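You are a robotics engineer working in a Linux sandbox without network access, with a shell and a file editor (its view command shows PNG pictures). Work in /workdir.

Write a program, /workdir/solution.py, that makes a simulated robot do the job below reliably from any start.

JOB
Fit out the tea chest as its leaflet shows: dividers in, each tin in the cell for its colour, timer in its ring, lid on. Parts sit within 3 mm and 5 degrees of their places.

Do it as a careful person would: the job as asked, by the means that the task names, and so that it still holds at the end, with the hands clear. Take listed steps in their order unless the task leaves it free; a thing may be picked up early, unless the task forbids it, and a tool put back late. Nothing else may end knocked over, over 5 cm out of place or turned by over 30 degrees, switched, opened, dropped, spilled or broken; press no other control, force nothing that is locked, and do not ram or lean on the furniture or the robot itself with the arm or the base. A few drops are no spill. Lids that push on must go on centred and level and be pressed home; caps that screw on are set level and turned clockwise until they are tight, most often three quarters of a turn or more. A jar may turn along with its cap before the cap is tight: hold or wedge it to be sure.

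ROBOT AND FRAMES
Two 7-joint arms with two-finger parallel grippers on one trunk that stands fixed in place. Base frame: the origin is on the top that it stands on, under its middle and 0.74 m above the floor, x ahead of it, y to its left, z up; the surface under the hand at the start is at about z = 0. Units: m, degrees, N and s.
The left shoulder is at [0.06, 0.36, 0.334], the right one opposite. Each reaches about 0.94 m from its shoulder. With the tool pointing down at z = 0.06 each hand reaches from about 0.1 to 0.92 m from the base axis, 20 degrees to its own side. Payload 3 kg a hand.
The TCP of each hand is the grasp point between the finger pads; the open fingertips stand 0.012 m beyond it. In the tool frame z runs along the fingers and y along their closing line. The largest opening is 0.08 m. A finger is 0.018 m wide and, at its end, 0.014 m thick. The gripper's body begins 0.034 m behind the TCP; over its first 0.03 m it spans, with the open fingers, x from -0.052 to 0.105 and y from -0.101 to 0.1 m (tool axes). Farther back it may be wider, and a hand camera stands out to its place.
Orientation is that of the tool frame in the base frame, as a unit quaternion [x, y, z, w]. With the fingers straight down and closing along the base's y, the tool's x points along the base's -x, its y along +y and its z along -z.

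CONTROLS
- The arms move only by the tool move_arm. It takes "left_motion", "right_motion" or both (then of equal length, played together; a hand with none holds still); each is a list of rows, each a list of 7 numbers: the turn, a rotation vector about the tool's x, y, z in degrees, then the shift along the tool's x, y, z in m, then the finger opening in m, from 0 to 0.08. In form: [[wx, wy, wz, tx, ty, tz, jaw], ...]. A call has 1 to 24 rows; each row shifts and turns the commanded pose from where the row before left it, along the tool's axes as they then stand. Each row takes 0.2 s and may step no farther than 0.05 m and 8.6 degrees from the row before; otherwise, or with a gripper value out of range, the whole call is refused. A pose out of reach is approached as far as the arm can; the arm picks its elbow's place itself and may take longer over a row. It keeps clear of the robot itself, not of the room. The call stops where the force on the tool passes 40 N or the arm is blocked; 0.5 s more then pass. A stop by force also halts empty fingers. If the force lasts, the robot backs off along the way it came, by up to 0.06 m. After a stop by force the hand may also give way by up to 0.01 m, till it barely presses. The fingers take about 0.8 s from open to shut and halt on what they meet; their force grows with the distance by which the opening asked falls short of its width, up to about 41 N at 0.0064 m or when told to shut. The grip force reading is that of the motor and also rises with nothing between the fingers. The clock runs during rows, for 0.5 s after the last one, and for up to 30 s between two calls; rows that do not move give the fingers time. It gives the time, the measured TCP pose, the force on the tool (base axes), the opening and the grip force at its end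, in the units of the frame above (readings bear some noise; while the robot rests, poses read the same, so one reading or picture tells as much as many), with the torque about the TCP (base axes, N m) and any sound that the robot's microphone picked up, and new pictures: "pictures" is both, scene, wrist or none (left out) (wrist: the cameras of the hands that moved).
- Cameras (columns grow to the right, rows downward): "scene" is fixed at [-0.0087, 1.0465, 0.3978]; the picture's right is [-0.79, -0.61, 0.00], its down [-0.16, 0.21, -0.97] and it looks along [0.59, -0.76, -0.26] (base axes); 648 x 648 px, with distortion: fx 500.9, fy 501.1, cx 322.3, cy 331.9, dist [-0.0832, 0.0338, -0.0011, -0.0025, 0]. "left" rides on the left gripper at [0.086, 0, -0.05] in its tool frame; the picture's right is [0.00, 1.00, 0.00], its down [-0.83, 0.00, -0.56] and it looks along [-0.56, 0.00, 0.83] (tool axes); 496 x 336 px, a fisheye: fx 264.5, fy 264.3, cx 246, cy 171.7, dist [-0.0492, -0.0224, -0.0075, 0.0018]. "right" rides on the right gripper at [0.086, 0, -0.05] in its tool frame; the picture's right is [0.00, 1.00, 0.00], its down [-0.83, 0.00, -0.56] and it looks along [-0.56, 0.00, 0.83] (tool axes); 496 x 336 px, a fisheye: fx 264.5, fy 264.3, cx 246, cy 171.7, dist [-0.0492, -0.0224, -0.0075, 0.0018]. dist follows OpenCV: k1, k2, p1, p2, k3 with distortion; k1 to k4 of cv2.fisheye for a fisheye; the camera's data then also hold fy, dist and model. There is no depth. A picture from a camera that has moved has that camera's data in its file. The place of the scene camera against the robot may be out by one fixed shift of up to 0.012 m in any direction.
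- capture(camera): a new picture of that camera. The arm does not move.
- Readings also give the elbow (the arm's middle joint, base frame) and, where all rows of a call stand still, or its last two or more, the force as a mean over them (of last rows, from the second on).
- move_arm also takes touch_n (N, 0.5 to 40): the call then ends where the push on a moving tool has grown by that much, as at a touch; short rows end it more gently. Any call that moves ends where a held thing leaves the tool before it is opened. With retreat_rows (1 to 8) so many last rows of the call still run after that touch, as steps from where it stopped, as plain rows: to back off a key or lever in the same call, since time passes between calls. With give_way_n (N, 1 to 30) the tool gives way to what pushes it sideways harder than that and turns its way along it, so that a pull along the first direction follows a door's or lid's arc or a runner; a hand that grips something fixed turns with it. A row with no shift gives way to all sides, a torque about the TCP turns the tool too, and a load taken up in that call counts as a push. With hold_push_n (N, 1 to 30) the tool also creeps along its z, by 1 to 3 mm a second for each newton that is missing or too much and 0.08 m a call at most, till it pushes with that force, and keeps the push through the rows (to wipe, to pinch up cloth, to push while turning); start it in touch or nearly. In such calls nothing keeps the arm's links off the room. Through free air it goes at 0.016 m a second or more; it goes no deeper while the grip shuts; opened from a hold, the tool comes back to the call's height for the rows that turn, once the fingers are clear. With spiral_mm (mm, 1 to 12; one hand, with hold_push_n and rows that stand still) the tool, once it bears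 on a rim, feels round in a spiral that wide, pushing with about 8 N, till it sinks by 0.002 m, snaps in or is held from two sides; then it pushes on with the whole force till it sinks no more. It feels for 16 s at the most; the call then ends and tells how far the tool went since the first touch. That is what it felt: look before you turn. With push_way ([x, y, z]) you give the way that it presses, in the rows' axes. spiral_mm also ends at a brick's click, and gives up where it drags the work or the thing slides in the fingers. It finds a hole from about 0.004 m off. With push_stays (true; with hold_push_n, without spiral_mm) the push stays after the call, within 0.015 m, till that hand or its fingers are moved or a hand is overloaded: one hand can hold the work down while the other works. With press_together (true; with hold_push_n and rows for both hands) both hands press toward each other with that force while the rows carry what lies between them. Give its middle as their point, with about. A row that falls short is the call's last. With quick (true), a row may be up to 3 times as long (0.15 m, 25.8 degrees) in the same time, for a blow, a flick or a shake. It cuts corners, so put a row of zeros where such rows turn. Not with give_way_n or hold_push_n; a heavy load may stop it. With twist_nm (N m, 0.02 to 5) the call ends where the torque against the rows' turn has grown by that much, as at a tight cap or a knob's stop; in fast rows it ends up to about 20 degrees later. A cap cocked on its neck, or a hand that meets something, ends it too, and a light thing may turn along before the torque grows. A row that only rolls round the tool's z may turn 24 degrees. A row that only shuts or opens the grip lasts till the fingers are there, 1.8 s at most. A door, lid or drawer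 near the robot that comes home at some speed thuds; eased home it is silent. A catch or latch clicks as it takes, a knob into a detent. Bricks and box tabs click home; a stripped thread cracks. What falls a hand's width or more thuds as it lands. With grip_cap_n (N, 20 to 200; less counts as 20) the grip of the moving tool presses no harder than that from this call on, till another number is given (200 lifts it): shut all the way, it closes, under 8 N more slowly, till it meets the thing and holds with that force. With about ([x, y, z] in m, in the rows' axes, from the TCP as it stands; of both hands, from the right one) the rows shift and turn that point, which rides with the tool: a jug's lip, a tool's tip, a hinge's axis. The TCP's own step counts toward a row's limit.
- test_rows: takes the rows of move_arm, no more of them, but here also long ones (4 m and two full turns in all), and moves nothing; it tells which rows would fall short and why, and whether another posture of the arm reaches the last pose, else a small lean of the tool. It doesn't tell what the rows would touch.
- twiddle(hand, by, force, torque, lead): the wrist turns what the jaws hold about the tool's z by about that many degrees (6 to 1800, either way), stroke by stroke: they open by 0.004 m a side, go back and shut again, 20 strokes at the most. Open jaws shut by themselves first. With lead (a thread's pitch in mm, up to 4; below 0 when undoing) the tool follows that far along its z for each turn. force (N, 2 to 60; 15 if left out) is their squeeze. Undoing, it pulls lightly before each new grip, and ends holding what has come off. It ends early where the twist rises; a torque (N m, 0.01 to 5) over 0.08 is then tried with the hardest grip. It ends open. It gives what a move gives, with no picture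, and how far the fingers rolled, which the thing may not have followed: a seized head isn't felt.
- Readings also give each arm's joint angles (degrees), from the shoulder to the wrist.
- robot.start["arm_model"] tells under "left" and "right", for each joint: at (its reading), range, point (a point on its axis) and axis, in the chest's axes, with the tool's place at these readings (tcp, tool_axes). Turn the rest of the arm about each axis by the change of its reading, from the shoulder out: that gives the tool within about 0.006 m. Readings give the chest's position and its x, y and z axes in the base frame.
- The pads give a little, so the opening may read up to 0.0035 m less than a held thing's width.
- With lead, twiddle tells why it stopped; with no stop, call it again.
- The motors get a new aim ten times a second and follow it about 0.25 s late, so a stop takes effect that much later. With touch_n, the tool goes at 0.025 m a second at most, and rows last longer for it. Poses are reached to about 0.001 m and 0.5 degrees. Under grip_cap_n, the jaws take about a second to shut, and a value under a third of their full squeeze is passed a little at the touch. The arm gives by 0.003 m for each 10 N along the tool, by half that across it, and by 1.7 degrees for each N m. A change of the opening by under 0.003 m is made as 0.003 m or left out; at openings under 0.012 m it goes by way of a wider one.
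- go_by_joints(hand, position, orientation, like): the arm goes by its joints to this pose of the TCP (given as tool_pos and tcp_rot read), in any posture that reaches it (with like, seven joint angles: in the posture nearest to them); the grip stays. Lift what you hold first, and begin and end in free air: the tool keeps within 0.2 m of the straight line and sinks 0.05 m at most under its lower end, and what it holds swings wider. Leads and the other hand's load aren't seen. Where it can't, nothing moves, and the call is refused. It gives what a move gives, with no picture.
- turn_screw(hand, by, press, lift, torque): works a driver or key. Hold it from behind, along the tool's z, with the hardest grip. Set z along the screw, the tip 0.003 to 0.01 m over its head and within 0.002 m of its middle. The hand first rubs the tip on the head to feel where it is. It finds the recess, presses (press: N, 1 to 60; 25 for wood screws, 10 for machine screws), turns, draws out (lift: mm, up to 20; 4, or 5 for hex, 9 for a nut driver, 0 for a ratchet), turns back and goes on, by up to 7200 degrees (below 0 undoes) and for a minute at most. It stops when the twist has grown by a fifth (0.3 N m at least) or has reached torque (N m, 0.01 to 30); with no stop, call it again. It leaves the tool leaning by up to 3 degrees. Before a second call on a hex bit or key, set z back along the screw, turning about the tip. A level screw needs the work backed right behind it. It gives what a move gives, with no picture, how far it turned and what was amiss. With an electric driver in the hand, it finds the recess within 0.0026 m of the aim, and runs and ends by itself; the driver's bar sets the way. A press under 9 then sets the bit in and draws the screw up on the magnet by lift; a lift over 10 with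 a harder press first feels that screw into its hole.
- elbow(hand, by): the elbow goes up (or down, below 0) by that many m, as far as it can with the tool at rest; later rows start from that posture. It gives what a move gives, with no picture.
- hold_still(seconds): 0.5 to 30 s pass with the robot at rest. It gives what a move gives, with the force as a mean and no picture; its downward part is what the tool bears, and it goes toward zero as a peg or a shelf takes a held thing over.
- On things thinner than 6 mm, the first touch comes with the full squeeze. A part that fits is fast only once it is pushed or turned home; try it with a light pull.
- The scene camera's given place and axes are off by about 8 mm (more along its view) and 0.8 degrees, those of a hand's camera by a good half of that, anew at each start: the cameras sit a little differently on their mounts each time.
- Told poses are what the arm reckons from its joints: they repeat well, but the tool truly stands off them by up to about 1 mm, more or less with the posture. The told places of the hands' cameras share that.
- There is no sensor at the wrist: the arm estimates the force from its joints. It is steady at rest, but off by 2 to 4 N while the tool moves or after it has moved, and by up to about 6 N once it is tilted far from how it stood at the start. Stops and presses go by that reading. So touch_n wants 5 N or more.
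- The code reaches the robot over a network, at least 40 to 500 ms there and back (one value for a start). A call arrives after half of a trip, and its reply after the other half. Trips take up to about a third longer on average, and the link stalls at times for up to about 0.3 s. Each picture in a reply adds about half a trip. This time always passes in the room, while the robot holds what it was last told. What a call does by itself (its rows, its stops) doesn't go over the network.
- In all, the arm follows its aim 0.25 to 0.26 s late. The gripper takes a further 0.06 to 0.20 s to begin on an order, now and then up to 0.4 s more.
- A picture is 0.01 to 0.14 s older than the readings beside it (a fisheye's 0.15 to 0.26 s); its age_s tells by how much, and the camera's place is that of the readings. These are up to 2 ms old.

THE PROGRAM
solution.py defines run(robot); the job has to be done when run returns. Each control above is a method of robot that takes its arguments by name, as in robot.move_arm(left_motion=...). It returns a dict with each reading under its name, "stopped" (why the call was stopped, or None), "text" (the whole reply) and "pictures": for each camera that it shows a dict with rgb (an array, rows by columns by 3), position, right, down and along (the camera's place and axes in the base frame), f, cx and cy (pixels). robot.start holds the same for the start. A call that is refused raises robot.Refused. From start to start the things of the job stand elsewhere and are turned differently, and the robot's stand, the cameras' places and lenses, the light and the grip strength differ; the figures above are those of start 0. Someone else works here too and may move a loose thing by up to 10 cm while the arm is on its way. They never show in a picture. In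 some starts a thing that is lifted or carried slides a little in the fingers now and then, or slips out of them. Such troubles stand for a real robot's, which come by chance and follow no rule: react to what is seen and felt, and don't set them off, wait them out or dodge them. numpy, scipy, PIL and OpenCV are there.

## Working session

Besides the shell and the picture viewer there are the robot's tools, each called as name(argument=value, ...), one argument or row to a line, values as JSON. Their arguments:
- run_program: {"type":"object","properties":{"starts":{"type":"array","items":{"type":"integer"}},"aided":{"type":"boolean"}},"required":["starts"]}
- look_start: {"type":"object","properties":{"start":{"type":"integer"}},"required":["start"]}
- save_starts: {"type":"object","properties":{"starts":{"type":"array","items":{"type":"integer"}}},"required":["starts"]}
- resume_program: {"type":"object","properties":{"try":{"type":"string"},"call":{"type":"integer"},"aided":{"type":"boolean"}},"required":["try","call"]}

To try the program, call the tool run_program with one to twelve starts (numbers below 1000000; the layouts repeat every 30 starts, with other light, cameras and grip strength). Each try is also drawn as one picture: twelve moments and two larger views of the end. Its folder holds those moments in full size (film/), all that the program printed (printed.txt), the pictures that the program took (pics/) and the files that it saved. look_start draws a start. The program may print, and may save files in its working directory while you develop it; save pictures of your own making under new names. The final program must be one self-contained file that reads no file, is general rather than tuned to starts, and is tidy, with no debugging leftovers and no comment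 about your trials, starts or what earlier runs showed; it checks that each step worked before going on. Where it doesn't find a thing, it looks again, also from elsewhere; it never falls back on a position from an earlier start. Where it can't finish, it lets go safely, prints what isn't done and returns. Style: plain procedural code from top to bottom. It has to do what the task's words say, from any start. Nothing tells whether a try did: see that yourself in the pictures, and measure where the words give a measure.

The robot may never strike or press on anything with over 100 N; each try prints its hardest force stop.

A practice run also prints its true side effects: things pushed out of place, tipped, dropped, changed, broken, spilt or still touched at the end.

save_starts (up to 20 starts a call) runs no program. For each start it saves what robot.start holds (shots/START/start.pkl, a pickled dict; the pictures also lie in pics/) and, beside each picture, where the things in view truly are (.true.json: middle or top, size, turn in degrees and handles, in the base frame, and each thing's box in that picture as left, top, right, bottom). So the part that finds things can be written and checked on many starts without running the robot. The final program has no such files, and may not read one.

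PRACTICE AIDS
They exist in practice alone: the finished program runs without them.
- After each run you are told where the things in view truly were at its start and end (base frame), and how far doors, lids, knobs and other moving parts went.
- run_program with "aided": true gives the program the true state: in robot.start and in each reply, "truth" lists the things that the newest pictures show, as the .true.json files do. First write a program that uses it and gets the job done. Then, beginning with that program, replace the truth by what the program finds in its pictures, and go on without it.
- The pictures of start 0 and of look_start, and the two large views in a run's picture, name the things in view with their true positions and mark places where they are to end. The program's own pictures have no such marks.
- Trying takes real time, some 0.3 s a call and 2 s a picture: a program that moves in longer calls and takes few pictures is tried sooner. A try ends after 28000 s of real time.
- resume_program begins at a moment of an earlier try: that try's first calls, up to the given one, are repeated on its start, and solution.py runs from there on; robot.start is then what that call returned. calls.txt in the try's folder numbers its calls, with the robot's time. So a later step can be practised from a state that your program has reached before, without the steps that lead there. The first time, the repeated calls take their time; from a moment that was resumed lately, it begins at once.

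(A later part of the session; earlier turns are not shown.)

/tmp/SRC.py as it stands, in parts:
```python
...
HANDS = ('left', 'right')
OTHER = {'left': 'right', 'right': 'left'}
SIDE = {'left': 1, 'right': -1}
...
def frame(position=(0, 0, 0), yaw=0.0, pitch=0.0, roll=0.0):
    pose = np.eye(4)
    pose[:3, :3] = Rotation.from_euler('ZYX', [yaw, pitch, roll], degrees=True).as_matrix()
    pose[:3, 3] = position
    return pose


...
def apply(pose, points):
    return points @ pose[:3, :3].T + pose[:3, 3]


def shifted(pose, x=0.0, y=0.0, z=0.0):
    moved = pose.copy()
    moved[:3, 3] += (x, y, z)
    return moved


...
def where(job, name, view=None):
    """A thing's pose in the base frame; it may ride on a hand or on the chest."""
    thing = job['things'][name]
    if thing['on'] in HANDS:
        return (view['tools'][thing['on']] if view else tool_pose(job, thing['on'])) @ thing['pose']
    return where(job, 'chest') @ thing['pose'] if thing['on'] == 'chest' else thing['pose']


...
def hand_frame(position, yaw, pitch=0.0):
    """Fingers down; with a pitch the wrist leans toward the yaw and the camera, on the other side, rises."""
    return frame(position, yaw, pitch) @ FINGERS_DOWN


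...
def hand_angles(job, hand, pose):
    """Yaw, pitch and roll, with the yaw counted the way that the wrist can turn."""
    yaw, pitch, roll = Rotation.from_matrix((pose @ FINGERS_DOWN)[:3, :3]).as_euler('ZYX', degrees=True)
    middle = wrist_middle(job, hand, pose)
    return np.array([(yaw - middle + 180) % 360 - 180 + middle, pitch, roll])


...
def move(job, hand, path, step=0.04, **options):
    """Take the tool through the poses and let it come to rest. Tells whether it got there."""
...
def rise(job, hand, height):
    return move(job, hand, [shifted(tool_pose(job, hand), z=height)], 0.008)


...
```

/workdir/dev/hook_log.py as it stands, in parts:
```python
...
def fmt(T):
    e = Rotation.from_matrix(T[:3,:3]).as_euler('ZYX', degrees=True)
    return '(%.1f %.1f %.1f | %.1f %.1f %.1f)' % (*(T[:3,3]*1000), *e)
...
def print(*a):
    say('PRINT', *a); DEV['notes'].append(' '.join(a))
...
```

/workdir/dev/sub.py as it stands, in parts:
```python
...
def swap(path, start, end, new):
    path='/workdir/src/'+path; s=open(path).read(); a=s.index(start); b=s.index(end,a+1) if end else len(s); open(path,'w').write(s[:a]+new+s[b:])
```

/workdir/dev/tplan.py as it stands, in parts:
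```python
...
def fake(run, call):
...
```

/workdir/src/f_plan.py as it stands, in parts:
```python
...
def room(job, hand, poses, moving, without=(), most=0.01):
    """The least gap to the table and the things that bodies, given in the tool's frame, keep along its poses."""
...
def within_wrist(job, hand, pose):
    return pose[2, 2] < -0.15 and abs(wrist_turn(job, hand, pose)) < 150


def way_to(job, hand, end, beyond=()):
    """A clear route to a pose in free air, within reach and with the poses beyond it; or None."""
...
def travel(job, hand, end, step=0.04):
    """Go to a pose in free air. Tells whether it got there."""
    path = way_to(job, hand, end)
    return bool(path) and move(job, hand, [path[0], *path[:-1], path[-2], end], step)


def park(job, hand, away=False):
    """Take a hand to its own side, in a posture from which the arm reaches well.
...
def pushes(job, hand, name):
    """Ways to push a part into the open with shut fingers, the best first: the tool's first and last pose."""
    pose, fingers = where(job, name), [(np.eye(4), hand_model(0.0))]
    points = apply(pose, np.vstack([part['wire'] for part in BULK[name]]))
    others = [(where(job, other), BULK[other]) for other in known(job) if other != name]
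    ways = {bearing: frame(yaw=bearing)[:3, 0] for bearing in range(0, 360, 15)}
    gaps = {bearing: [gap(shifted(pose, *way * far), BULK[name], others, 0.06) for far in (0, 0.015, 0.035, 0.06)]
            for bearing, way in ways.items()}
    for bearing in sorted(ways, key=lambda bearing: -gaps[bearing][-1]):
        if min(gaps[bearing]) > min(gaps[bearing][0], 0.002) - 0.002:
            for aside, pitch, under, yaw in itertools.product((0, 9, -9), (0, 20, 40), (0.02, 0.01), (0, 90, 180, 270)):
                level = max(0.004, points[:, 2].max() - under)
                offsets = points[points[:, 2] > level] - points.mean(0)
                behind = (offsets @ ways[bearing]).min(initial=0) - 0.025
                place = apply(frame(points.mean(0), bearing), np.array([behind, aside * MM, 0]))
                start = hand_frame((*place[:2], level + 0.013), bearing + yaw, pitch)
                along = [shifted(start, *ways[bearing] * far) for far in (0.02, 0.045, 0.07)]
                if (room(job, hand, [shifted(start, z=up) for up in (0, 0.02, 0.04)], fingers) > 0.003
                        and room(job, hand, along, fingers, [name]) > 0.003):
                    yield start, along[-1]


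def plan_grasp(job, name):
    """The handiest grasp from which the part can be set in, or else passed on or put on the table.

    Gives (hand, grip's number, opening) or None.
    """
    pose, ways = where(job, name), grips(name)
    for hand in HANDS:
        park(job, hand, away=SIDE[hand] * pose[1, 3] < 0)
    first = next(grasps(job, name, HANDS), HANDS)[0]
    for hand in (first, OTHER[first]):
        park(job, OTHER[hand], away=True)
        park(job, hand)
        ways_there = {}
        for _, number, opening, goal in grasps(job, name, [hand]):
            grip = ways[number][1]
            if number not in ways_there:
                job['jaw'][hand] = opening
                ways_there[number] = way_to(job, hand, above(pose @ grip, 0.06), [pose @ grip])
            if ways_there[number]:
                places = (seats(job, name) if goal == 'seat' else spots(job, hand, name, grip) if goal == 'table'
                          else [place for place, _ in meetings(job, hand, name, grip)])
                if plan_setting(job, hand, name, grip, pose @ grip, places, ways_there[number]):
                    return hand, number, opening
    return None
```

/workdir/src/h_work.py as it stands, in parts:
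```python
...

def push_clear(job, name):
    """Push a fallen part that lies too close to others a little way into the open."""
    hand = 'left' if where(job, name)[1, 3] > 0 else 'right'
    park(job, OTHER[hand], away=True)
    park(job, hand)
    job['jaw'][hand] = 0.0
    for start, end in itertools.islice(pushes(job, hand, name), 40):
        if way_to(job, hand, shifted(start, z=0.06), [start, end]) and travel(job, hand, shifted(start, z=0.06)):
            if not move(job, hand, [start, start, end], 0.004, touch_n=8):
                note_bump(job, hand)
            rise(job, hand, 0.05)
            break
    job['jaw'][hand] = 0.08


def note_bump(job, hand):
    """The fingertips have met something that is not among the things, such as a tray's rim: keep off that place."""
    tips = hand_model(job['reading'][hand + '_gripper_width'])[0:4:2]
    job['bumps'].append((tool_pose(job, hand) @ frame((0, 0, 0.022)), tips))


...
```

```bash
cd /workdir/dev && python - <<'P'
from sub import *
swap('f_plan.py', "    for bearing in sorted(ways, key", "def plan_grasp(", '''    manners = list(itertools.product((0, 0.009, -0.009), (0, 20, -20, 40), (0.02, 0.01), (0, 90, 180, 270)))
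    for bearing in sorted(ways, key=lambda bearing: -gaps[bearing][-1]):
        if min(gaps[bearing]) > min(gaps[bearing][0], 0.002) - 0.002:
            for aside, pitch, under, yaw in manners:
                level = max(0.004, points[:, 2].max() - under)
                behind = ((points[points[:, 2] > level] - points.mean(0)) @ ways[bearing]).min(initial=0) - 0.025
                place = apply(frame(points.mean(0), bearing), np.array([behind, aside, 0]))
                start = hand_frame((*place[:2], level + 0.013), bearing + yaw, pitch)
                along = [shifted(start, *ways[bearing] * far) for far in (0.02, 0.045, 0.07)]
                if (within_wrist(job, hand, start)
                        and room(job, hand, [shifted(start, z=up) for up in (0, 0.02, 0.04)], fingers) > 0.003
                        and room(job, hand, along, fingers, [name]) > 0.003):
                    yield start, along[-1]


''')
swap('h_work.py', "def push_clear(", "def note_bump(", '''def push_clear(job, name):
    """Push a fallen part that lies too close to others a little way into the open, with the nearer hand that can."""
    for hand in sorted(HANDS, key=lambda each: -SIDE[each] * where(job, name)[1, 3]):
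        park(job, OTHER[hand], away=True)
        park(job, hand)
        job['jaw'][hand] = 0.0
        for start, end in itertools.islice(pushes(job, hand, name), 40):
            if way_to(job, hand, shifted(start, z=0.06), [start, end]) and travel(job, hand, shifted(start, z=0.06)):
                if not move(job, hand, [start, start, end], 0.004, touch_n=8):
                    note_bump(job, hand)
                rise(job, hand, 0.05)
                job['jaw'][hand] = 0.08
                return
        job['jaw'][hand] = 0.08


''')
P
python - <<'P'
from tplan import *
for run,call in (('028_start92',1234),('028_start92',1252),('028_start92',1270),('028_start94',533),('028_start94',563),('028_start94',584)):
  for hand in ('right','left'):
    job=fake(run,call); t=time.time(); P=list(itertools.islice(pushes(job,hand,'timer'),40)); print(run,call,hand,len(P),'%.0fs'%(time.time()-t),end=' ')
    for s,e in P[:1]: print('    ',fmt(inv(where(job,'chest'))@s),((inv(where(job,'chest'))@e)[:3,3]*1000).round(0), hand_angles(job,hand,s).round(0),end='')
    print()
P
cd /workdir; awk '$1>=533 && $1<=660' runs/028_start94/trace.txt | grep -E "!!|short|bump" | cut -c1-170 | head;  awk '$1>=534 && $1<=541' runs/028_start94/tests.txt | cut -c1-250
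```

```text
028_start92 1234 right 1 4s      (117.1 -24.5 56.2 | -2.7 20.1 -179.9) [120.  45.  56.] [ 90. -20.   0.]
028_start92 1234 left 2 4s      (117.1 -24.5 56.2 | 177.3 -20.1 179.9) [120.  45.  56.] [-90.  20.   0.]
028_start92 1252 right 3 5s      (118.6 -26.0 52.0 | -2.7 20.1 -179.9) [122.  44.  52.] [ 90. -20.   0.]
028_start92 1252 left 4 5s      (118.6 -26.0 52.0 | 177.3 -20.1 179.9) [122.  44.  52.] [-90.  20.   0.]
028_start92 1270 right 1 4s      (116.7 -24.4 55.3 | -2.7 20.1 -179.9) [120.  46.  55.] [ 90. -20.   0.]
028_start92 1270 left 1 4s      (116.7 -24.4 55.3 | 177.3 -20.1 179.9) [120.  46.  55.] [-90.  20.   0.]
028_start94 533 right 4 4s      (120.7 22.3 53.6 | 88.7 0.3 -179.6) [119. -48.  54.] [180.   0.   0.]
028_start94 533 left 4 4s      (120.7 22.3 53.6 | 88.7 0.3 -179.6) [119. -48.  54.] [-180.    0.    0.]
028_start94 563 right 5 4s      (121.0 28.3 44.1 | -1.3 0.4 179.7) [119. -42.  45.] [90.  0.  0.]
028_start94 563 left 4 4s      (121.0 23.0 54.2 | 88.7 0.3 -179.6) [119. -47.  55.] [-180.    0.    0.]
028_start94 584 right 5 4s      (120.7 27.7 43.8 | -1.3 0.4 179.7) [119. -42.  44.] [90.  0.  0.]
028_start94 584 left 4 4s      (120.7 23.2 53.9 | 88.7 0.3 -179.6) [119. -47.  54.] [-180.    0.    0.]
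534 right of 23: every row is in reach
```

```bash
cd /workdir && ls && wc -l src/*.py && awk 'length>120 {print FILENAME": "FNR}' src/*.py; cat dev/build.sh; cat dev/sum.sh; ls runs | tail -15
```

```text
dev
pics
runs
shots
solution.py
src
start0
v
   97 src/a_head.py
  135 src/b_shapes.py
  268 src/c_fit.py
  240 src/d_search.py
  141 src/e_arms.py
  287 src/f_plan.py
  126 src/g_look.py
  297 src/h_work.py
 1591 total
#!/bin/bash
# build.sh [hook files...]
cd /workdir; rm -f solution.py
for f in src/[a-z]_*.py; do cat $f >> solution.py; printf '\n\n' >> solution.py; done
for f in "$@"; do cat $f >> solution.py; printf '\n\n' >> solution.py; done
python - <<'P'
s=open('/workdir/solution.py').read().rstrip('\n')+'\n'; open('/workdir/solution.py','w').write(s); compile(s,'solution.py','exec'); print(s.count('\n'),'lines')
P
#!/bin/bash
# sum.sh run_number : setbacks and odd events of each start
for d in $(ls -d /workdir/runs/$1_start* | sort -V); do echo "== $(basename $d) $(grep ' end t=' $d/trace.txt | cut -c1-40)"; grep -E "PRINT|Trace|Error|out of reach|blocked|passed|leant|REFUSED|SAB" $d/trace.txt | grep -v "fitted out" | cut -c1-${W:-110} | awk '{k=$0; sub(/^ *[0-9]+ +/,"",k); if(k!=p) print; p=k}' | head -${N:-6}; done
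026_start85
026_start86
026_start87
026_start88
026_start89
027_start90
027_start91
028_start92
028_start93
028_start94
028_start95
028_start96
028_start97
028_start98
028_start99
```

```bash
cd /workdir && cat dev/hook_log.py; echo ------; cat dev/h_giveup.py; echo ------; cat dev/h_sab2.py
```

```text
import pickle, time, copy, sys, builtins, traceback
DEV = {'truth': {}, 'log': [], 't0': time.time(), 'calls': 0, 'depth': 0, 'checks': {}, 'quiet': 0, 'notes': [], 'now': 0}
def fmt(T):
    e = Rotation.from_matrix(T[:3,:3]).as_euler('ZYX', degrees=True)
    return '(%.1f %.1f %.1f | %.1f %.1f %.1f)' % (*(T[:3,3]*1000), *e)
def say(*a):
    with open('trace.txt', 'a') as f: f.write('%3d %s' % (DEV['calls'], ' '*DEV['depth']) + ' '.join(str(x) for x in a) + '\n')
def print(*a):
    say('PRINT', *a); DEV['notes'].append(' '.join(a))
class Proxy:
    def __init__(s, r): s.r = r; s.start = r.start; s.Refused = r.Refused
    def __getattr__(s, k):
        f = getattr(s.r, k)
        def g(**kw):
            try: r = f(**kw)
            except s.Refused as x: say('REFUSED', k, str(x)[:80]); raise
            finally: DEV['calls'] += 1
            if r.get('truth'): DEV['truth'] = r['truth']
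            if k == 'test_rows':
                open('tests.txt', 'a').write('%d %s of %d: %s\n' % (DEV['calls'], list(kw)[0][:5], len(list(kw.values())[0]), r['text'][:260]))
            elif k != 'capture':
                extra = {q: r[q] for q in r if not any(w in q for w in ('tool_pos','tcp_rot','force','torque','gripper_','joint','elbow','chest ','time','text','pictures','truth','stopped','taken','head','so far'))}
                h = kw.get('hand') or ('left' if 'left_motion' in kw else 'right')
                if r.get('stopped') or extra:
                    say('!!', h, str(r.get('stopped')).split(':', 1)[-1].replace('the force on the tool changed by as much as was asked', 'TOUCH')[:60], str(extra or '')[:200], r.get(h+'_contact_force'), r.get(h+'_tool_pos'), r.get(h+'_gripper_width'))
                if k == 'go_by_joints': say('joints', h, 'took %.1f s' % (r['time'] - DEV['now']), r[h+'_joint angles'])
                DEV['now'] = r['time']
                DEV['log'].append(('call', DEV['calls'], h, r['time'], r[h+'_tool_pos'], r[h+'_tcp_rot'], r[h+'_contact_force'], r[h+'_torque'], r[h+'_gripper_width'], r[h+'_joint angles']))
            return r
        return g
def slim(v):
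    return {**{k: (np.clip(x + 0.5, 0, 255).astype(np.uint8) if k == 'rgb' else x) for k, x in v.items() if k not in ('hands', 'angles', 'odds')}, 'balanced': True}
_photograph = photograph
def photograph(job, hand):
    v = _photograph(job, hand); v['id'] = DEV['calls']; v['truth'] = DEV['truth']
    v['widths'] = {h: job['reading'][h+'_gripper_width'] for h in HANDS}
    DEV['log'].append(('view', slim(v), copy.deepcopy(job['things']), dict(job['mount'])))
    return v
def record(job, views, names):
    DEV['log'].append(('fit', [(v['id'], v['sway']) for v in views], copy.deepcopy(job['things']), dict(job['mount']), list(names)))
_fit = fit
def fit(job, views, freedom, reaches, calibrate=False):
    out = _fit(job, views, freedom, reaches, calibrate); DEV['fits'] = DEV.get('fits', 0) + 1
    if calibrate: record(job, views, freedom); say('calibrate', [v['id'] for v in views], '%d %.2f' % out['chest'], 'mount' + fmt(job['mount'][views[0]['hand']]))
    return out
_best_fit = best_fit
def best_fit(job, views, name, poses, freedom, *a, **k):
    before = job['things'][name]['pose']
    out = _best_fit(job, views, name, poses, freedom, *a, **k); T = job['things'][name]
    if not DEV['quiet'] and (out or len(poses) == 1):
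        record(job, views, freedom); say('fit' if len(poses) == 1 else 'REFIT', [v['id'] for v in views], name, '%.2f' % out, 'd' + fmt(inv(before) @ T['pose']))
    DEV['share'] = out or DEV.get('share', 0)
    return out
def wrap(name, show=lambda *a: '', quiet=0):
    f = globals()[name]
    def g(job, *a, **k):
        DEV['quiet'] += quiet
        try: out = f(job, *a, **k)
        finally: DEV['quiet'] -= quiet
        t = show(job, out, *a)
        if t: say(name, t)
        return out
    globals()[name] = g
def held(job, hand):
    n = [n for n, t in job['things'].items() if t['on'] == hand]
    return fmt(inv(where(job, 'chest')) @ where(job, n[0])) if n and 'chest' in job['things'] else ''
def show_search(job, out, views, name):
    record(job, views, [name])
    return '%s %s %.2f %s' % ([v['id'] for v in views], name, DEV.pop('share', 0), fmt(where(job, name)) if out else 'NO')
wrap('search', show_search, 1)
def show_grasp(job, out, name):
    if not out: return ""
    g = grips(name)[out[1]][1]
    return '%s #%d cramp %.0f s%.0f %s open %.3f' % (out[0], out[1], 1000*cramp(job, out[0], shifted(where(job, name) @ g, z=0.1)), abs(g[0,3])*1000, hand_angles(job, out[0], where(job, name) @ g).round(0), out[2])
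wrap('plan_grasp', show_grasp)
wrap('put_down', lambda job, out, hand, name: fmt(where(job, name)))
wrap('hand_over', lambda job, out, hand, name: '%s %s' % (out, fmt(inv(job['things'][name]['pose']))))
_watch = watch
def watch(job, hand, name, own):
    out = _watch(job, hand, name, own)
    if out:
        first = [e[1] for e in DEV['log'] if e[0] == 'view' and e[1]['id'] == out[0]['id']][0]
        say('watch', out[0]['id'], fmt(inv(first['told']) @ out[0]['told'])); first['told'] = out[0]['told']
    return out
wrap('travel', lambda job, out, hand, end, *a: '' if out else 'FAILED %s %s' % (hand, fmt(end)))
wrap('move', lambda job, out, hand, path, *a: '' if out else 'short %s by %s %s' % (hand, fmt(inv(path[-1]) @ tool_pose(job, hand)), held(job, hand)))
wrap('settle', lambda job, out, hand, *a: held(job, hand))
wrap('lower', lambda job, out, hand, *a: '%s F %s' % (held(job, hand), job['reading'][hand+'_contact_force']))
wrap('agreement', lambda job, out, view, name: '[%d] %s fill %.2f spill %.2f' % (view['id'], name, *out))
wrap('set_jaw', lambda job, out, hand, o: '' if o else '%.4f' % out)
def checkpoint(job):
    DEV['checks'][DEV['calls']] = copy.deepcopy({**{k: v for k, v in job.items() if k not in ('robot', 'reading')}, 'bare': job['bare'].astype(np.float16), 'start': {'arm_model': job['robot'].start['arm_model']}})
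_fit_in = fit_in
def fit_in(job, name, attempt):
    DEV['depth'] = 0; checkpoint(job); say('>', name, attempt, 't=%.0f real %.0f' % (job['reading']['time'], time.time()-DEV['t0'])); DEV['depth'] = 1
    return _fit_in(job, name, attempt)
for _n in ('pick_up', 'line_up', 'lower', 'check'):
    def _g(job, *a, _f=globals()[_n], _n=_n):
        checkpoint(job); say('-', _n); return _f(job, *a)
    globals()[_n] = _g
def resumed(robot, folder, call):
    job = pickle.load(open('/workdir/runs/%s/checks.pkl' % folder, 'rb'))[call]
    DEV['calls'] = call; robot.start = {**robot.start, **job.pop('start')}; job.setdefault('bare', np.zeros(TABLE.shape[:2]))
    return {**job, 'robot': robot, 'reading': robot.start}
_run = run
def run(robot):
    try: globals().get('dev_run', _run)(Proxy(robot))
    except Exception: say(traceback.format_exc()); DEV['notes'].append('CRASH')
    say('end t=%.0f real %.0f' % (DEV['now'], time.time()-DEV['t0'])); pickle.dump(DEV['log'], open('log.pkl', 'wb')); pickle.dump(DEV['checks'], open('checks.pkl', 'wb'))
    builtins.print(len(DEV['notes']) - 1, 'setbacks;', DEV['notes'][-1:])
wrap('push_clear', lambda job, out, name: name)
wrap('note_bump', lambda job, out, hand: fmt(tool_pose(job, hand)))
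------
def work(job):
    take_stock(job)
    pick_up(job, 'red tin')
    park(job, 'left')
    pick_up(job, 'long divider')
    if int(abs(job['robot'].start['left_tool_pos'][0]) * 1e4) % 2 == 0 or True:
        _put = globals()['put_down']
        def put_down_(job, hand, name):
            if name in TINS: job['bare'], keep = job['bare'] * 0, job['bare']
            try: return _put(job, hand, name)
            finally:
                if name in TINS: job['bare'] = keep
        globals()['put_down'] = put_down_
------
SAB = {'done': set(), 'names': None, 'tilt': True}
_line_up_sab = line_up
def line_up(job, hand, name, seat):
    if SAB['names'] is None:
        pick = np.random.default_rng(int(abs(job['robot'].start['left_tool_pos'][0]) * 1e4)); SAB['names'] = [*pick.choice(TINS[1:], 2, replace=False), 'timer', 'lid']
    SAB['tilt'] = name in TINS
    if name in SAB['names'] and name not in SAB['done']:
        SAB['done'].add(name)
        rng = np.random.default_rng(int(abs(job['robot'].start['left_tool_pos'][1]) * 1e4) + list(STEPS).index(name))
        end = shifted(where(job, 'chest') @ seat, z=0.1 - seat[2, 3]) @ inv(job['things'][name]['pose'])
        if 'long' in name: end = shifted(where(job, 'chest') @ seat @ frame(yaw=80 * SIDE[hand] * rng.random()), z=0.09) @ inv(job['things'][name]['pose'])
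        path = next(clear_routes(job, hand, tool_pose(job, hand), end, load_of(job, hand)))
        poses = divide(job, hand, [tool_pose(job, hand), path[0], *path[:-1], path[-2], end, end, end], 0.03, 7.5)
        k = int(rng.integers(3, len(poses) - 3))
        rows = rows_through(poses[:k + 1], 0.0)
        if SAB['tilt']:
            way = rng.uniform(0, 2 * np.pi); turn = twist([0, 0, 0, np.cos(way) * 0.11, np.sin(way) * 0.11, 0])
            tilted = [poses[k] @ np.linalg.matrix_power(turn, i) for i in range(6)]
            tilted = [shifted(p, z=0.004 * i) for i, p in enumerate(tilted)]
            rows += rows_through(tilted, 0.0) + rows_through([tilted[-1]] * 3, 0.06)
        else:
            rows += rows_through(poses[k:k + 3], 0.06)
        if len(rows) > 24: job['robot'].move_arm(**{hand + '_motion': rows[:-24]})
        job['reading'] = job['robot'].move_arm(**{hand + '_motion': rows[-24:]})
        say('SAB', name, k, len(poses), fmt(inv(where(job, 'chest')) @ where(job, name)))
        job['jaw'][hand] = 0.08; lose(job, name)
        raise Setback('dropped on purpose')
    return _line_up_sab(job, hand, name, seat)
```

```bash
cd /workdir && cat src/a_head.py src/b_shapes.py src/c_fit.py
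```

```text
"""Fit out the tea chest as its leaflet shows: dividers, tins, timer, lid.

Each thing is modelled as a few convex solids. The hand cameras find it by its
colours and then fit the model's edges to the pictures. A part is fitted again
in the hand, together with the chest, just before it is set in.

Poses are 4 x 4 matrices in metres; the models' measures are in millimetres.
"""
import contextlib
import itertools

import cv2
import numpy as np
from numpy.linalg import inv, norm
from scipy.linalg import block_diag
from scipy.spatial import ConvexHull
from scipy.spatial.transform import Rotation

MM = 0.001
HANDS = ('left', 'right')
OTHER = {'left': 'right', 'right': 'left'}
SIDE = {'left': 1, 'right': -1}

# The leaflet's steps in their order: each part and its seat (x, y, z) in the
# chest's frame, where x runs toward the ring and y toward the back.
STEPS = {
    'long divider': (0, 0, 10),
    'first short divider': (-30.1, 0, 10),
    'second short divider': (30.1, 0, 10),
    'red tin': (-60.2, 30.1, 10),
    'green tin': (0, 30.1, 10),
    'blue tin': (60.2, 30.1, 10),
    'yellow tin': (-60.2, -30.1, 10),
    'black tin': (0, -30.1, 10),
    'orange tin': (60.2, -30.1, 10),
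    'timer': (124.1, 0, 10),
    'lid': (0, 0, 54),
}
TINS = [name for name in STEPS if name.endswith('tin')]

# The materials' colours, once a picture is balanced on the table's own ('ground').
COLOURS = {
    'ground': (140, 145, 125), 'paper': (165, 155, 141), 'floor': (112, 91, 83),
    'dark': (76, 49, 36), 'light': (112, 84, 52), 'brass': (160, 118, 46), 'sand': (128, 91, 95),
    'red': (118, 36, 33), 'green': (42, 80, 40), 'blue': (40, 59, 102),
    'yellow': (152, 118, 26), 'black': (38, 36, 35), 'orange': (155, 73, 22),
}


class Setback(Exception):
    """Something did not go as planned; the step is taken up again from how things then stand."""


# ---------------------------------------------------------------- geometry

def frame(position=(0, 0, 0), yaw=0.0, pitch=0.0, roll=0.0):
    pose = np.eye(4)
    pose[:3, :3] = Rotation.from_euler('ZYX', [yaw, pitch, roll], degrees=True).as_matrix()
    pose[:3, 3] = position
    return pose


def twist(six):
    """The pose for a shift and a rotation vector."""
    pose = np.eye(4)
    pose[:3, :3] = Rotation.from_rotvec(six[3:]).as_matrix()
    pose[:3, 3] = six[:3]
    return pose


def untwist(pose):
    return np.concatenate([pose[:3, 3], Rotation.from_matrix(pose[:3, :3]).as_rotvec()])


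def apply(pose, points):
    return points @ pose[:3, :3].T + pose[:3, 3]


def shifted(pose, x=0.0, y=0.0, z=0.0):
    moved = pose.copy()
    moved[:3, 3] += (x, y, z)
    return moved


def apart(one, other):
    """The distance (m) and the angle (degrees) between two poses."""
    six = untwist(inv(one) @ other)
    return norm(six[:3]), np.degrees(norm(six[3:]))


def heading(pose):
    return np.degrees(np.arctan2(pose[1, 0], pose[0, 0]))


def spread(shift_mm, turn_degrees):
    """Standard deviations for the six parts of a twist."""
    return np.concatenate([np.broadcast_to(shift_mm, 3) * MM, np.radians(np.broadcast_to(turn_degrees, 3))])
# ------------------------------------------------------------------ models

def solid(corners_mm, material):
    """A convex solid. Edges of the material 'unsure' are never measured."""
    corners = np.array(corners_mm, float) * MM
    hull = ConvexHull(corners)
    planes, face = np.unique(np.round(hull.equations, 6) + 0.0, axis=0, return_inverse=True)
    face = face.ravel()
    edges = np.array([(*np.delete(triangle, k), face[i], face[j])
                      for i, triangle in enumerate(hull.simplices)
                      for k, j in enumerate(hull.neighbors[i]) if i < j and face[i] != face[j]])
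    wire = np.vstack([np.linspace(corners[a], corners[b], 2 + int(norm(corners[a] - corners[b]) / 0.005))
                      for a, b in edges[:, :2]])
    _, distinct = np.unique(np.round(wire / 0.003), axis=0, return_index=True)
    middle = (corners.min(0) + corners.max(0)) / 2
    return {'corners': corners, 'planes': planes, 'edges': edges, 'wire': wire[distinct], 'material': material,
            'middle': middle, 'radius': norm(corners - middle, axis=1).max()}


def box(xs, ys, zs):
    return list(itertools.product(xs, ys, zs))


def lathe(profile, sides=24):
    """Corners of a round body from its (radius, height) pairs."""
    grown = 2 / (1 + np.cos(np.pi / sides))
    return [(grown * radius * np.cos(angle), grown * radius * np.sin(angle), z)
            for radius, z in profile for angle in np.arange(sides) * 2 * np.pi / sides]


def chest_model():
    solids = [solid(box((-97.45, 97.45), (-67.55, 67.55), (2, 10)), 'dark'),
              solid(box((97.45, 145), (-30.1, 30.1), (2, 9.7)), 'dark'),
              solid(box((-22, 22), (-68, -67.5), (17, 47)), 'unsure')]
    for side in (-1, 1):
        solids.append(solid(box((-97.45, 97.45), (side * 61.1, side * 67.55), (2.1, 53.9)), 'dark'))
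        solids.append(solid(box((side * 91.1, side * 97.45), (-61.1, 61.1), (2.1, 53.9)), 'dark'))
        for span in ((-90.2, -32.8), (-27.4, 27.4), (32.8, 90.2)):
            solids.append(solid(box(span, (side * 58.25, side * 61), (10, 61.3)), 'light'))
        for span in ((-60.2, -2.7), (2.7, 60.2)):
            solids.append(solid(box((side * 88.25, side * 91), span, (10, 61.3)), 'light'))
    ring = ((15.2, 9.7), (16.7, 9.7), (16.7, 22.6), (15.95, 23.1), (15.2, 22.6))
    for angles in np.radians([(start, start + 18) for start in range(0, 360, 18)]):
        solids.append(solid([(124.1 + r * np.cos(a), r * np.sin(a), z) for a in angles for r, z in ring], 'brass'))
    return solids


def divider_model(pieces, clips):
    """From its pieces (x span, z span); the tray's clips hide its foot at two places."""
    solids = []
    for span, (low, high) in pieces:
        solids.append(solid(box(span, (-2, 2), (low, min(high, 46.7))), 'light'))
        if high > 46.7:
            solids.append(solid(box(span, (-2, 2), (46.7, high)), 'dark'))
    return solids + [solid(box((x - 9, x + 9), (-2.2, 2.2), (0, 16)), 'unsure') for x in (-clips, clips)]


def tin_model(colour):
    """Body, cap, collar, the labels' print and the labels."""
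    bulges = [np.array(way) / norm(way) * 3.5 + 22.5 for way in box((0, 1), (0, 1), (0, 1))[1:-1]]
    body = [np.multiply(signs, bulge + (1, 1, 0)) + (0, 0, 26)
            for signs in box((-1, 1), (-1, 1), (-1, 1)) for bulge in bulges]
    solids = [solid(body, colour), solid(lathe([(17, 55.5), (17, 72), (16, 73)]), colour),
              solid(lathe([(17, 52), (17, 55.5)]), 'unsure'),
              solid(box((-16, 16), (-27.2, 27.2), (24, 32)), 'unsure'),
              solid(box((-27.2, 27.2), (-16, 16), (24, 32)), 'unsure')]
    for face in ((-27.1, -27), (27, 27.1)):
        solids += [solid(box((-20, 20), face, (21, 35)), 'paper'), solid(box(face, (-20, 20), (21, 35)), 'paper')]
    return solids


def lid_model():
    return [solid(box((-97.3, 97.3), (-67.3, 67.3), (0, 37)), 'dark'),
            solid(lathe([(14, 54), (14, 58), (12, 60)]), 'brass'),
            solid(lathe([(14, 37), (14, 54)]), 'unsure')]


def timer_model():
    """Two caps and the sand; the glass between them hardly shows."""
    return [solid(lathe([(13, 64), (13, 69), (12, 70)]), 'brass'),
            solid(lathe([(12, 0), (13, 1), (13, 6)]), 'brass'),
            solid(lathe([(11, 6), (11, 10)]), 'unsure'),
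            solid(lathe([(7, 10), (8.5, 14), (7.7, 18), (3.5, 24)]), 'sand')]


def leaflet_model():
    """A leaning board with its two large dark prints, given by their corners across and up the board."""
    prints = ([(41, 13), (41, 80), (140, 80), (140, 13)], [(-149, 28), (-135, 85), (-67, 72), (-62, 44), (-80, 14)])
    solids = [solid([(x, y, z) for x in (-210, 210) for y, z in ((-96, 0), (97, 0), (97, 265), (90, 265))], 'ground')]
    for corners in prints:
        solids.append(solid([(x, y + 0.575 * up, 0.819 * up) for x, up in corners for y in (-96.5, -93)], 'dark'))
    return solids


def hand_model(opening):
    """The fingers come first, then the body, the camera and the wrist."""
    solids = []
    for side in (-1, 1):
        tip, knuckle = side * (opening / MM / 2 + np.array([(0, 14.5), (0, 28)]))
        solids.append(solid(box((-9.5, 9.5), tip, (-11, 12.5)), 'unsure'))
        solids.append(solid(box((-10, 10), tip, (-10,)) + box((-12, 12), knuckle, (-38,)), 'unsure'))
    return solids + HAND_BODY


HAND_BODY = [solid(box((-32, 32), (-102, 102), (-105, -35)), 'unsure'),
             solid(box((-53, -30), (-45, 45), (-85, -42)), 'unsure'),
             solid(box((30, 106), (-25, 25), (-85, -34)), 'unsure'),
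             solid(lathe([(50, -100), (65, -190), (65, -290)], 12), 'unsure')]
STAND = [solid(box((-150, 95), (-60, 60), (0, 200)), 'unsure')]
LONG_PIECES = [((-91, 91), (0, 25)), ((-91, -32.7), (25, 50)), ((-27.5, 27.5), (25, 50)), ((32.7, 91), (25, 50))]
SHORT_PIECES = [((-60.8, 60.8), (25, 50)), ((-60.8, -2.6), (0, 25)), ((2.6, 60.8), (0, 25))]
MODELS = {
    'chest': chest_model(),
    'long divider': divider_model(LONG_PIECES, 55),
    'first short divider': divider_model(SHORT_PIECES, 36),
    'second short divider': divider_model(SHORT_PIECES, 36),
    **{name: tin_model(name.split()[0]) for name in TINS},
    'timer': timer_model(),
    'lid': lid_model(),
    'leaflet': leaflet_model(),
}
# Coarser shapes, for keeping clear of things.
BULK = {
    **{name: [solid(np.vstack([part['corners'] for part in solids]) / MM, 'unsure')]
       for name, solids in MODELS.items()},
    **{name: [solid(box((-27, 27), (-27, 27), (0, 52)), 'unsure'), solid(lathe([(17, 52), (17, 73)], 16), 'unsure')]
       for name in TINS},
    'leaflet': [solid([(x, y, z) for x in (-222, 222) for y, z in ((-104, 0), (105, 0), (105, 277), (88, 277))],
                      'unsure')],
    'lid': [MODELS['lid'][0], solid(lathe([(14, 37), (14, 60)], 16), 'unsure')],
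    'chest': [solid(box(xs, ys, (0, top)), 'unsure') for xs, ys, top in (
        ((-97.4, 97.4), (-67.4, 67.4), 10), ((97.4, 145), (-30, 30), 10), ((107, 141), (-17, 17), 23.5),
        ((-97.4, -88.4), (-67.4, 67.4), 62), ((88.4, 97.4), (-67.4, 67.4), 62),
        ((-97.4, 97.4), (-67.4, -58.4), 62), ((-97.4, 97.4), (58.4, 67.4), 62))],
}
# -------------------------------------------------------------- job's notes

def tool_pose(job, hand):
    reading = job['reading']
    pose = frame(reading[hand + '_tool_pos'])
    pose[:3, :3] = Rotation.from_quat(reading[hand + '_tcp_rot']).as_matrix()
    return pose


def where(job, name, view=None):
    """A thing's pose in the base frame; it may ride on a hand or on the chest."""
    thing = job['things'][name]
    if thing['on'] in HANDS:
        return (view['tools'][thing['on']] if view else tool_pose(job, thing['on'])) @ thing['pose']
    return where(job, 'chest') @ thing['pose'] if thing['on'] == 'chest' else thing['pose']


def note(job, name, pose, on=None):
    """Keep a thing's base-frame pose, relative to what it rides on."""
    carrier = np.eye(4) if on is None else where(job, on) if on == 'chest' else tool_pose(job, on)
    job['things'][name] = {'pose': inv(carrier) @ pose, 'on': on}


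def lose(job, name):
    """Forget a thing's pose, but for the place where to begin looking for it."""
    job['leads'][name] = where(job, name)[:3, 3] * (1, 1, 0)
    del job['things'][name]


def handled(job, name):
    return any(tried[0] == name for tried in job['tried'])


def known(job):
    return [name for name, thing in job['things'].items() if thing['on'] != 'chest' or 'chest' in job['things']]


# ---------------------------------------------------------------- pictures

def photograph(job, hand):
    """A picture from a hand at rest, with all that is needed to measure in it."""
    picture = job['robot'].capture(camera=hand)['pictures'][hand]
    u, _, vt = np.linalg.svd(np.column_stack([picture['right'], picture['down'], picture['along']]))
    told = frame(picture['position'])
    told[:3, :3] = u @ vt
    angles = np.linspace(0, 1.3, 600)
    radii = angles * np.polyval([*picture['dist'][::-1], 1], angles ** 2)
    view = {'hand': hand, 'told': told, 'sway': np.eye(4), 'rgb': picture['rgb'].astype(np.float32),
            'focal': np.array([picture['f'], picture['fy']]), 'centre': np.array([picture['cx'], picture['cy']]),
            'angles': angles, 'radii': radii, 'tools': {each: tool_pose(job, each) for each in HANDS},
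            'hands': {each: hand_model(job['reading'][each + '_gripper_width']) for each in HANDS}}
    return develop(job, view)


def develop(job, view):
    """Balance the colours, and give each pixel its odds of showing each material."""
    if view['hand'] not in job['balance']:
        table = np.mgrid[0.15:0.5:0.005, -0.25:0.3:0.005, 0:1].reshape(3, -1).T
        pixels = pixels_of(job, view, table)
        colours = sample(view['rgb'], pixels[in_picture(view, pixels)])
        greenest = colours[np.argsort(tints(colours)[:, 0])][len(colours) // 12:len(colours) // 3]
        job['balance'][view['hand']] = np.float32(COLOURS['ground']) / np.median(greenest, 0)
    view['rgb'] = view['rgb'] * job['balance'][view['hand']]
    seen, odds = tints(cv2.GaussianBlur(view['rgb'], (0, 0), 0.6)), dict.fromkeys(COLOURS, 0)
    glares = ((0, 1), (0.022, 0.4), (0.065, 0.15))
    for (material, colour), (glare, weight) in itertools.product(COLOURS.items(), glares):
        tint = tints(255 * ((np.float32(colour) / 255) ** 2.2 + glare) ** (1 / 2.2))
        width = 0.035 + 0.09 * float(norm(tint[:2] - (0.035, 0.09)))
        distance = np.square(seen - tint) @ np.float32([width, width, 0.35]) ** -2
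        odds[material] += weight / width * (1 + distance / 6) ** -4.5
    total = sum(odds.values())
    view['odds'] = {material: each / total for material, each in odds.items()}
    return view


def tints(rgb):
    """Red against green, green against blue, and brightness."""
    return np.log(rgb + 8) @ np.float32([[1, 0, 1 / 3], [-1, 1, 1 / 3], [0, -1, 1 / 3]])


def camera_pose(job, view):
    return view['told'] @ job['mount'][view['hand']] @ view['sway']


def project(view, points):
    """Pixels for points in the camera's frame."""
    across = np.hypot(points[..., 0], points[..., 1]) + 1e-12
    radius = np.interp(np.arctan2(across, points[..., 2]), view['angles'], view['radii'], right=9.0)
    return points[..., :2] * (radius / across)[..., None] * view['focal'] + view['centre']


def pixels_of(job, view, points):
    """Pixels for points in the base frame."""
    return project(view, apply(inv(camera_pose(job, view)), points))


def rays(view, pixels):
    offset = (pixels - view['centre']) / view['focal']
    radius = norm(offset, axis=-1, keepdims=True) + 1e-12
    angle = np.interp(radius, view['radii'], view['angles'])
    return np.concatenate([offset * np.sin(angle) / radius, np.cos(angle)], -1)


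def in_picture(view, pixels, margin=5):
    size = np.array(view['rgb'].shape[1::-1])
    return (np.all((pixels > margin) & (pixels < size - 1 - margin), -1)
            & (norm((pixels - view['centre']) / view['focal'], axis=-1) < 0.9))


def sample(image, pixels):
    grid = pixels.reshape(len(pixels), -1, 2).astype(np.float32)
    values = cv2.remap(image, grid[..., 0], grid[..., 1], cv2.INTER_LINEAR, borderMode=cv2.BORDER_REPLICATE)
    return values.reshape(*pixels.shape[:-1], *image.shape[2:])


def scene(job, view, without=None):
    """The robot's stand, the hands and the known things, each as (pose in the camera's frame, solids)."""
    to_camera = inv(camera_pose(job, view))
    return ([(to_camera, STAND)] + [(to_camera @ view['tools'][hand], view['hands'][hand]) for hand in HANDS]
            + [(to_camera @ where(job, name, view), MODELS[name]) for name in known(job) if name != without])


def cast(bodies, directions):
    """For each ray from the camera the number of the first solid that it meets, or -1."""
    nearest, met = np.full(len(directions), np.inf), np.full(len(directions), -1)
    number = -1
    for pose, solids in bodies:
        eye, ways = inv(pose)[:3, 3], directions @ pose[:3, :3]
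        for part in solids:
            number += 1
            toward = part['middle'] - eye
            along = ways @ toward
            close = np.flatnonzero((toward @ toward - along ** 2 < part['radius'] ** 2) & (along > -part['radius']))
            if len(close):
                slope = ways[close] @ part['planes'][:, :3].T
                reach = -(part['planes'] @ [*eye, 1]) / np.where(np.abs(slope) < 1e-12, 1e-12, slope)
                enter = np.where(slope < 0, reach, -np.inf).max(1)
                leave = np.where(slope >= 0, reach, np.inf).min(1)
                hit = (enter < leave) & (enter > 0) & (enter < nearest[close])
                nearest[close[hit]], met[close[hit]] = enter[hit], number
    return met


# ------------------------------------------------------------ fitting edges

def rim_points(view, pose, solids):
    """Points every three pixels along the solids' silhouettes: place, outward way, tangent, solid's number."""
    eye, found = inv(pose)[:3, 3], [np.empty((0, 10))]
    for number, part in enumerate(solids):
        facing = part['planes'] @ [*eye, 1] > 0
        edges = part['edges'][facing[part['edges'][:, 2]] != facing[part['edges'][:, 3]]]
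        if len(edges):
            starts, ends = part['corners'][edges[:, 0]], part['corners'][edges[:, 1]]
            outward = np.cross(starts - eye, ends - eye)
            lengths = norm(outward, axis=1) / norm(starts - eye, axis=1) / norm(ends - eye, axis=1) * view['focal'][0]
            stations = np.arange(1.5, lengths.sum() - 1e-6, 3.0)
            k = np.searchsorted(np.cumsum(lengths), stations)
            points = ends[k] + (starts - ends)[k] * ((np.cumsum(lengths)[k] - stations) / lengths[k])[:, None]
            outward = outward[k] * np.sign(np.sum(outward[k] * (points - part['middle']), 1))[:, None]
            found.append(np.column_stack([points, outward, (ends - starts)[k], np.full(len(k), number)]))
    found = np.vstack(found)
    return found[:, :3], found[:, 3:6], found[:, 6:9], found[:, 9]


def outline(job, view, name):
    """The points of a thing's edges that this view shows between two different materials."""
    pose = inv(camera_pose(job, view)) @ where(job, name, view)
    points, outward, tangents, owners = rim_points(view, pose, MODELS[name])
    pixels = project(view, apply(pose, points))
    along, out = (project(view, apply(pose, points + 1e-4 * way / (norm(way, axis=1, keepdims=True) + 1e-15))) - pixels
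                  for way in (tangents, outward))
    along /= norm(along, axis=1, keepdims=True) + 1e-12
    normals = along[:, ::-1] * (1, -1)
    normals *= np.sign(np.sum(normals * out, 1))[:, None]
    shown = np.flatnonzero(in_picture(view, pixels))
    probes = np.stack([(pixels + a * normals + b * along)[shown]
                       for size, b in ((0.4, 0), (2.2, 0), (1, 2), (1, -2)) for a in (-size, size)], 1)
    bodies = [(pose, MODELS[name])] + scene(job, view, without=name)
    met = cast(bodies, rays(view, probes).reshape(-1, 3)).reshape(-1, 8)
    materials = np.array([part['material'] for _, solids in bodies for part in solids] + ['ground'])[met]
    inner, outer = materials[:, 0::2], materials[:, 1::2]
    clean = ((met[:, 0] == owners[shown]) & (inner[:, 0] != outer[:, 0])
             & np.all(inner == inner[:, :1], 1) & np.all(outer == outer[:, :1], 1)
             & ~np.isin(materials, ('unsure', 'sand')).any(1))
    colours = np.log(np.reshape([COLOURS[each] for each in materials[clean, :2].ravel()], (-1, 2, 3)) + 12.0)
    if 'divider' in name:
        # The more its face is turned up, the more brightly it is lit.
        colours[materials[clean, :2] == 'light'] += 0.5 * abs(where(job, name, view)[2, 1])
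    contrast = colours[:, 1] - colours[:, 0]
    contrast -= 0.7 * contrast.mean(1, keepdims=True)
    keep = shown[clean]
    return {'pose': pose, 'points': points[keep], 'pixels': pixels[keep], 'normals': normals[keep],
            'contrast': contrast / norm(contrast, axis=1, keepdims=True)}


def measure(view, edge, reach):
    """How far along its normal each edge point lies from the edge in the picture, and how strong that is."""
    normals, rows = edge['normals'], np.arange(len(edge['normals']))
    stations = np.arange(-reach - 3, reach + 3.01, 0.5)
    line = edge['pixels'][:, None] + stations[:, None] * normals[:, None]
    profile = sum(sample(view['rgb'], line + k * (normals[:, ::-1] * (1, -1))[:, None]) for k in (-1, 0, 1)) / 3
    level = np.einsum('nrc,nc->nr', np.log(profile + 12), edge['contrast'])
    rise, stations = (level[:, 4:] - level[:, :-4])[:, 4:-4], stations[6:-6]
    best = np.argmax(rise * np.exp(-0.5 * (stations / (0.9 * reach)) ** 2), 1)
    # Blur acts on linear light, so the edge's middle is found there.
    window = (profile[rows[:, None], best[:, None] + np.arange(13)] / 255) ** 2.2
    level = np.einsum('nrc,nc->nr', window, window[:, 9:12].mean(1) - window[:, 1:4].mean(1))
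    slope = level[:, 2:] - level[:, :-2]
    peak = np.argmax(slope[:, 2:-2], 1) + 2
    weight = np.maximum(slope - 0.45 * slope[rows, peak][:, None], 0) * (np.abs(np.arange(11) - peak[:, None]) <= 4)
    return stations[best] + 0.5 * (weight @ (np.arange(11) - 5)) / (weight.sum(1) + 1e-12), rise[rows, best]


def firmness(loose, pose, held):
    """The weight on a body's own twist, for a spread along its carrier's axes; a held one turns about the fingers."""
    turn = pose[:3, :3]
    scaled = np.block([[turn, np.cross(pose[:3, 3] * held, turn.T).T], [np.zeros((3, 3)), turn]]) / loose[:, None]
    return scaled.T @ scaled


def slopes(view, edge):
    """How each edge point moves along its normal with a twist of its thing, and with a twist of the camera."""
    seen = apply(edge['pose'], edge['points'])
    gradient = np.column_stack([np.sum((project(view, seen + 1e-5 * axis) - edge['pixels']) * edge['normals'], 1)
                                for axis in np.eye(3)]) / 1e-5
    own = gradient @ edge['pose'][:3, :3]
    return np.hstack([own, np.cross(edge['points'], own)]), -np.hstack([gradient, np.cross(seen, gradient)])


def fit(job, views, freedom, reaches, calibrate=False):
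    """Move the things named in freedom, each within its spread, till their edges lie on those in the views.

    Each camera may sway a little, that of a second hand more. Gives for each thing the number of its edge
    points in view and the share of them that the pictures bear out.
    """
    things = job['things']
    slots = [(things[name], 'pose', things[name]['pose'], loose) for name, loose in freedom.items()]
    for view in views:
        loose = job['slack'][view['hand']] if view['hand'] == views[0]['hand'] else spread(2, 0.2)
        slots.append((view, 'sway', np.eye(4), loose))
    if calibrate:
        slots.append((job['mount'], views[0]['hand'], np.eye(4), spread(4, 0.6)))
    stiffness = block_diag(*(firmness(loose, expected, holder.get('on') in HANDS)
                             for holder, _, expected, loose in slots))
    for reach in reaches:
        blocks, offsets, owners = [np.empty((0, 6 * len(slots)))], [[]], [[]]
        for (v, view), (t, name) in itertools.product(enumerate(views), enumerate(freedom)):
            edge = outline(job, view, name)
            if len(edge['points']) and name != view.get('ignores'):
                offset, strength = measure(view, edge, reach)
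                block = np.zeros((len(offset), len(slots), 6))
                block[:, t], block[:, len(freedom) + v] = slopes(view, edge)
                if calibrate:
                    block[:, -1] = block[:, len(freedom) + v]
                blocks.append(block.reshape(len(offset), -1))
                offsets.append(np.where(strength > 0.1, offset, 1e3))
                owners.append(np.full(len(offset), t))
        jacobian, offsets, owners = np.vstack(blocks), np.concatenate(offsets), np.concatenate(owners)
        strayed = np.concatenate([untwist(inv(expected) @ holder[key]) for holder, key, expected, _ in slots])
        step = np.zeros(len(strayed))
        for width in np.geomspace(reach, max(0.5, reach / 6), 8):
            weighted = jacobian.T / (1 + ((offsets - jacobian @ step) / width) ** 2) ** 2
            step = np.linalg.solve(weighted @ jacobian + stiffness, weighted @ offsets - stiffness @ strayed)
        for (holder, key, _, _), six in zip(slots, step.reshape(-1, 6)):
            holder[key] = holder[key] @ twist(six)
    borne_out = np.abs(offsets - jacobian @ step) < 0.8
    return {name: (np.sum(owners == t), np.sum(borne_out[owners == t]) / max(1, np.sum(owners == t)))
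            for t, name in enumerate(freedom)}
```

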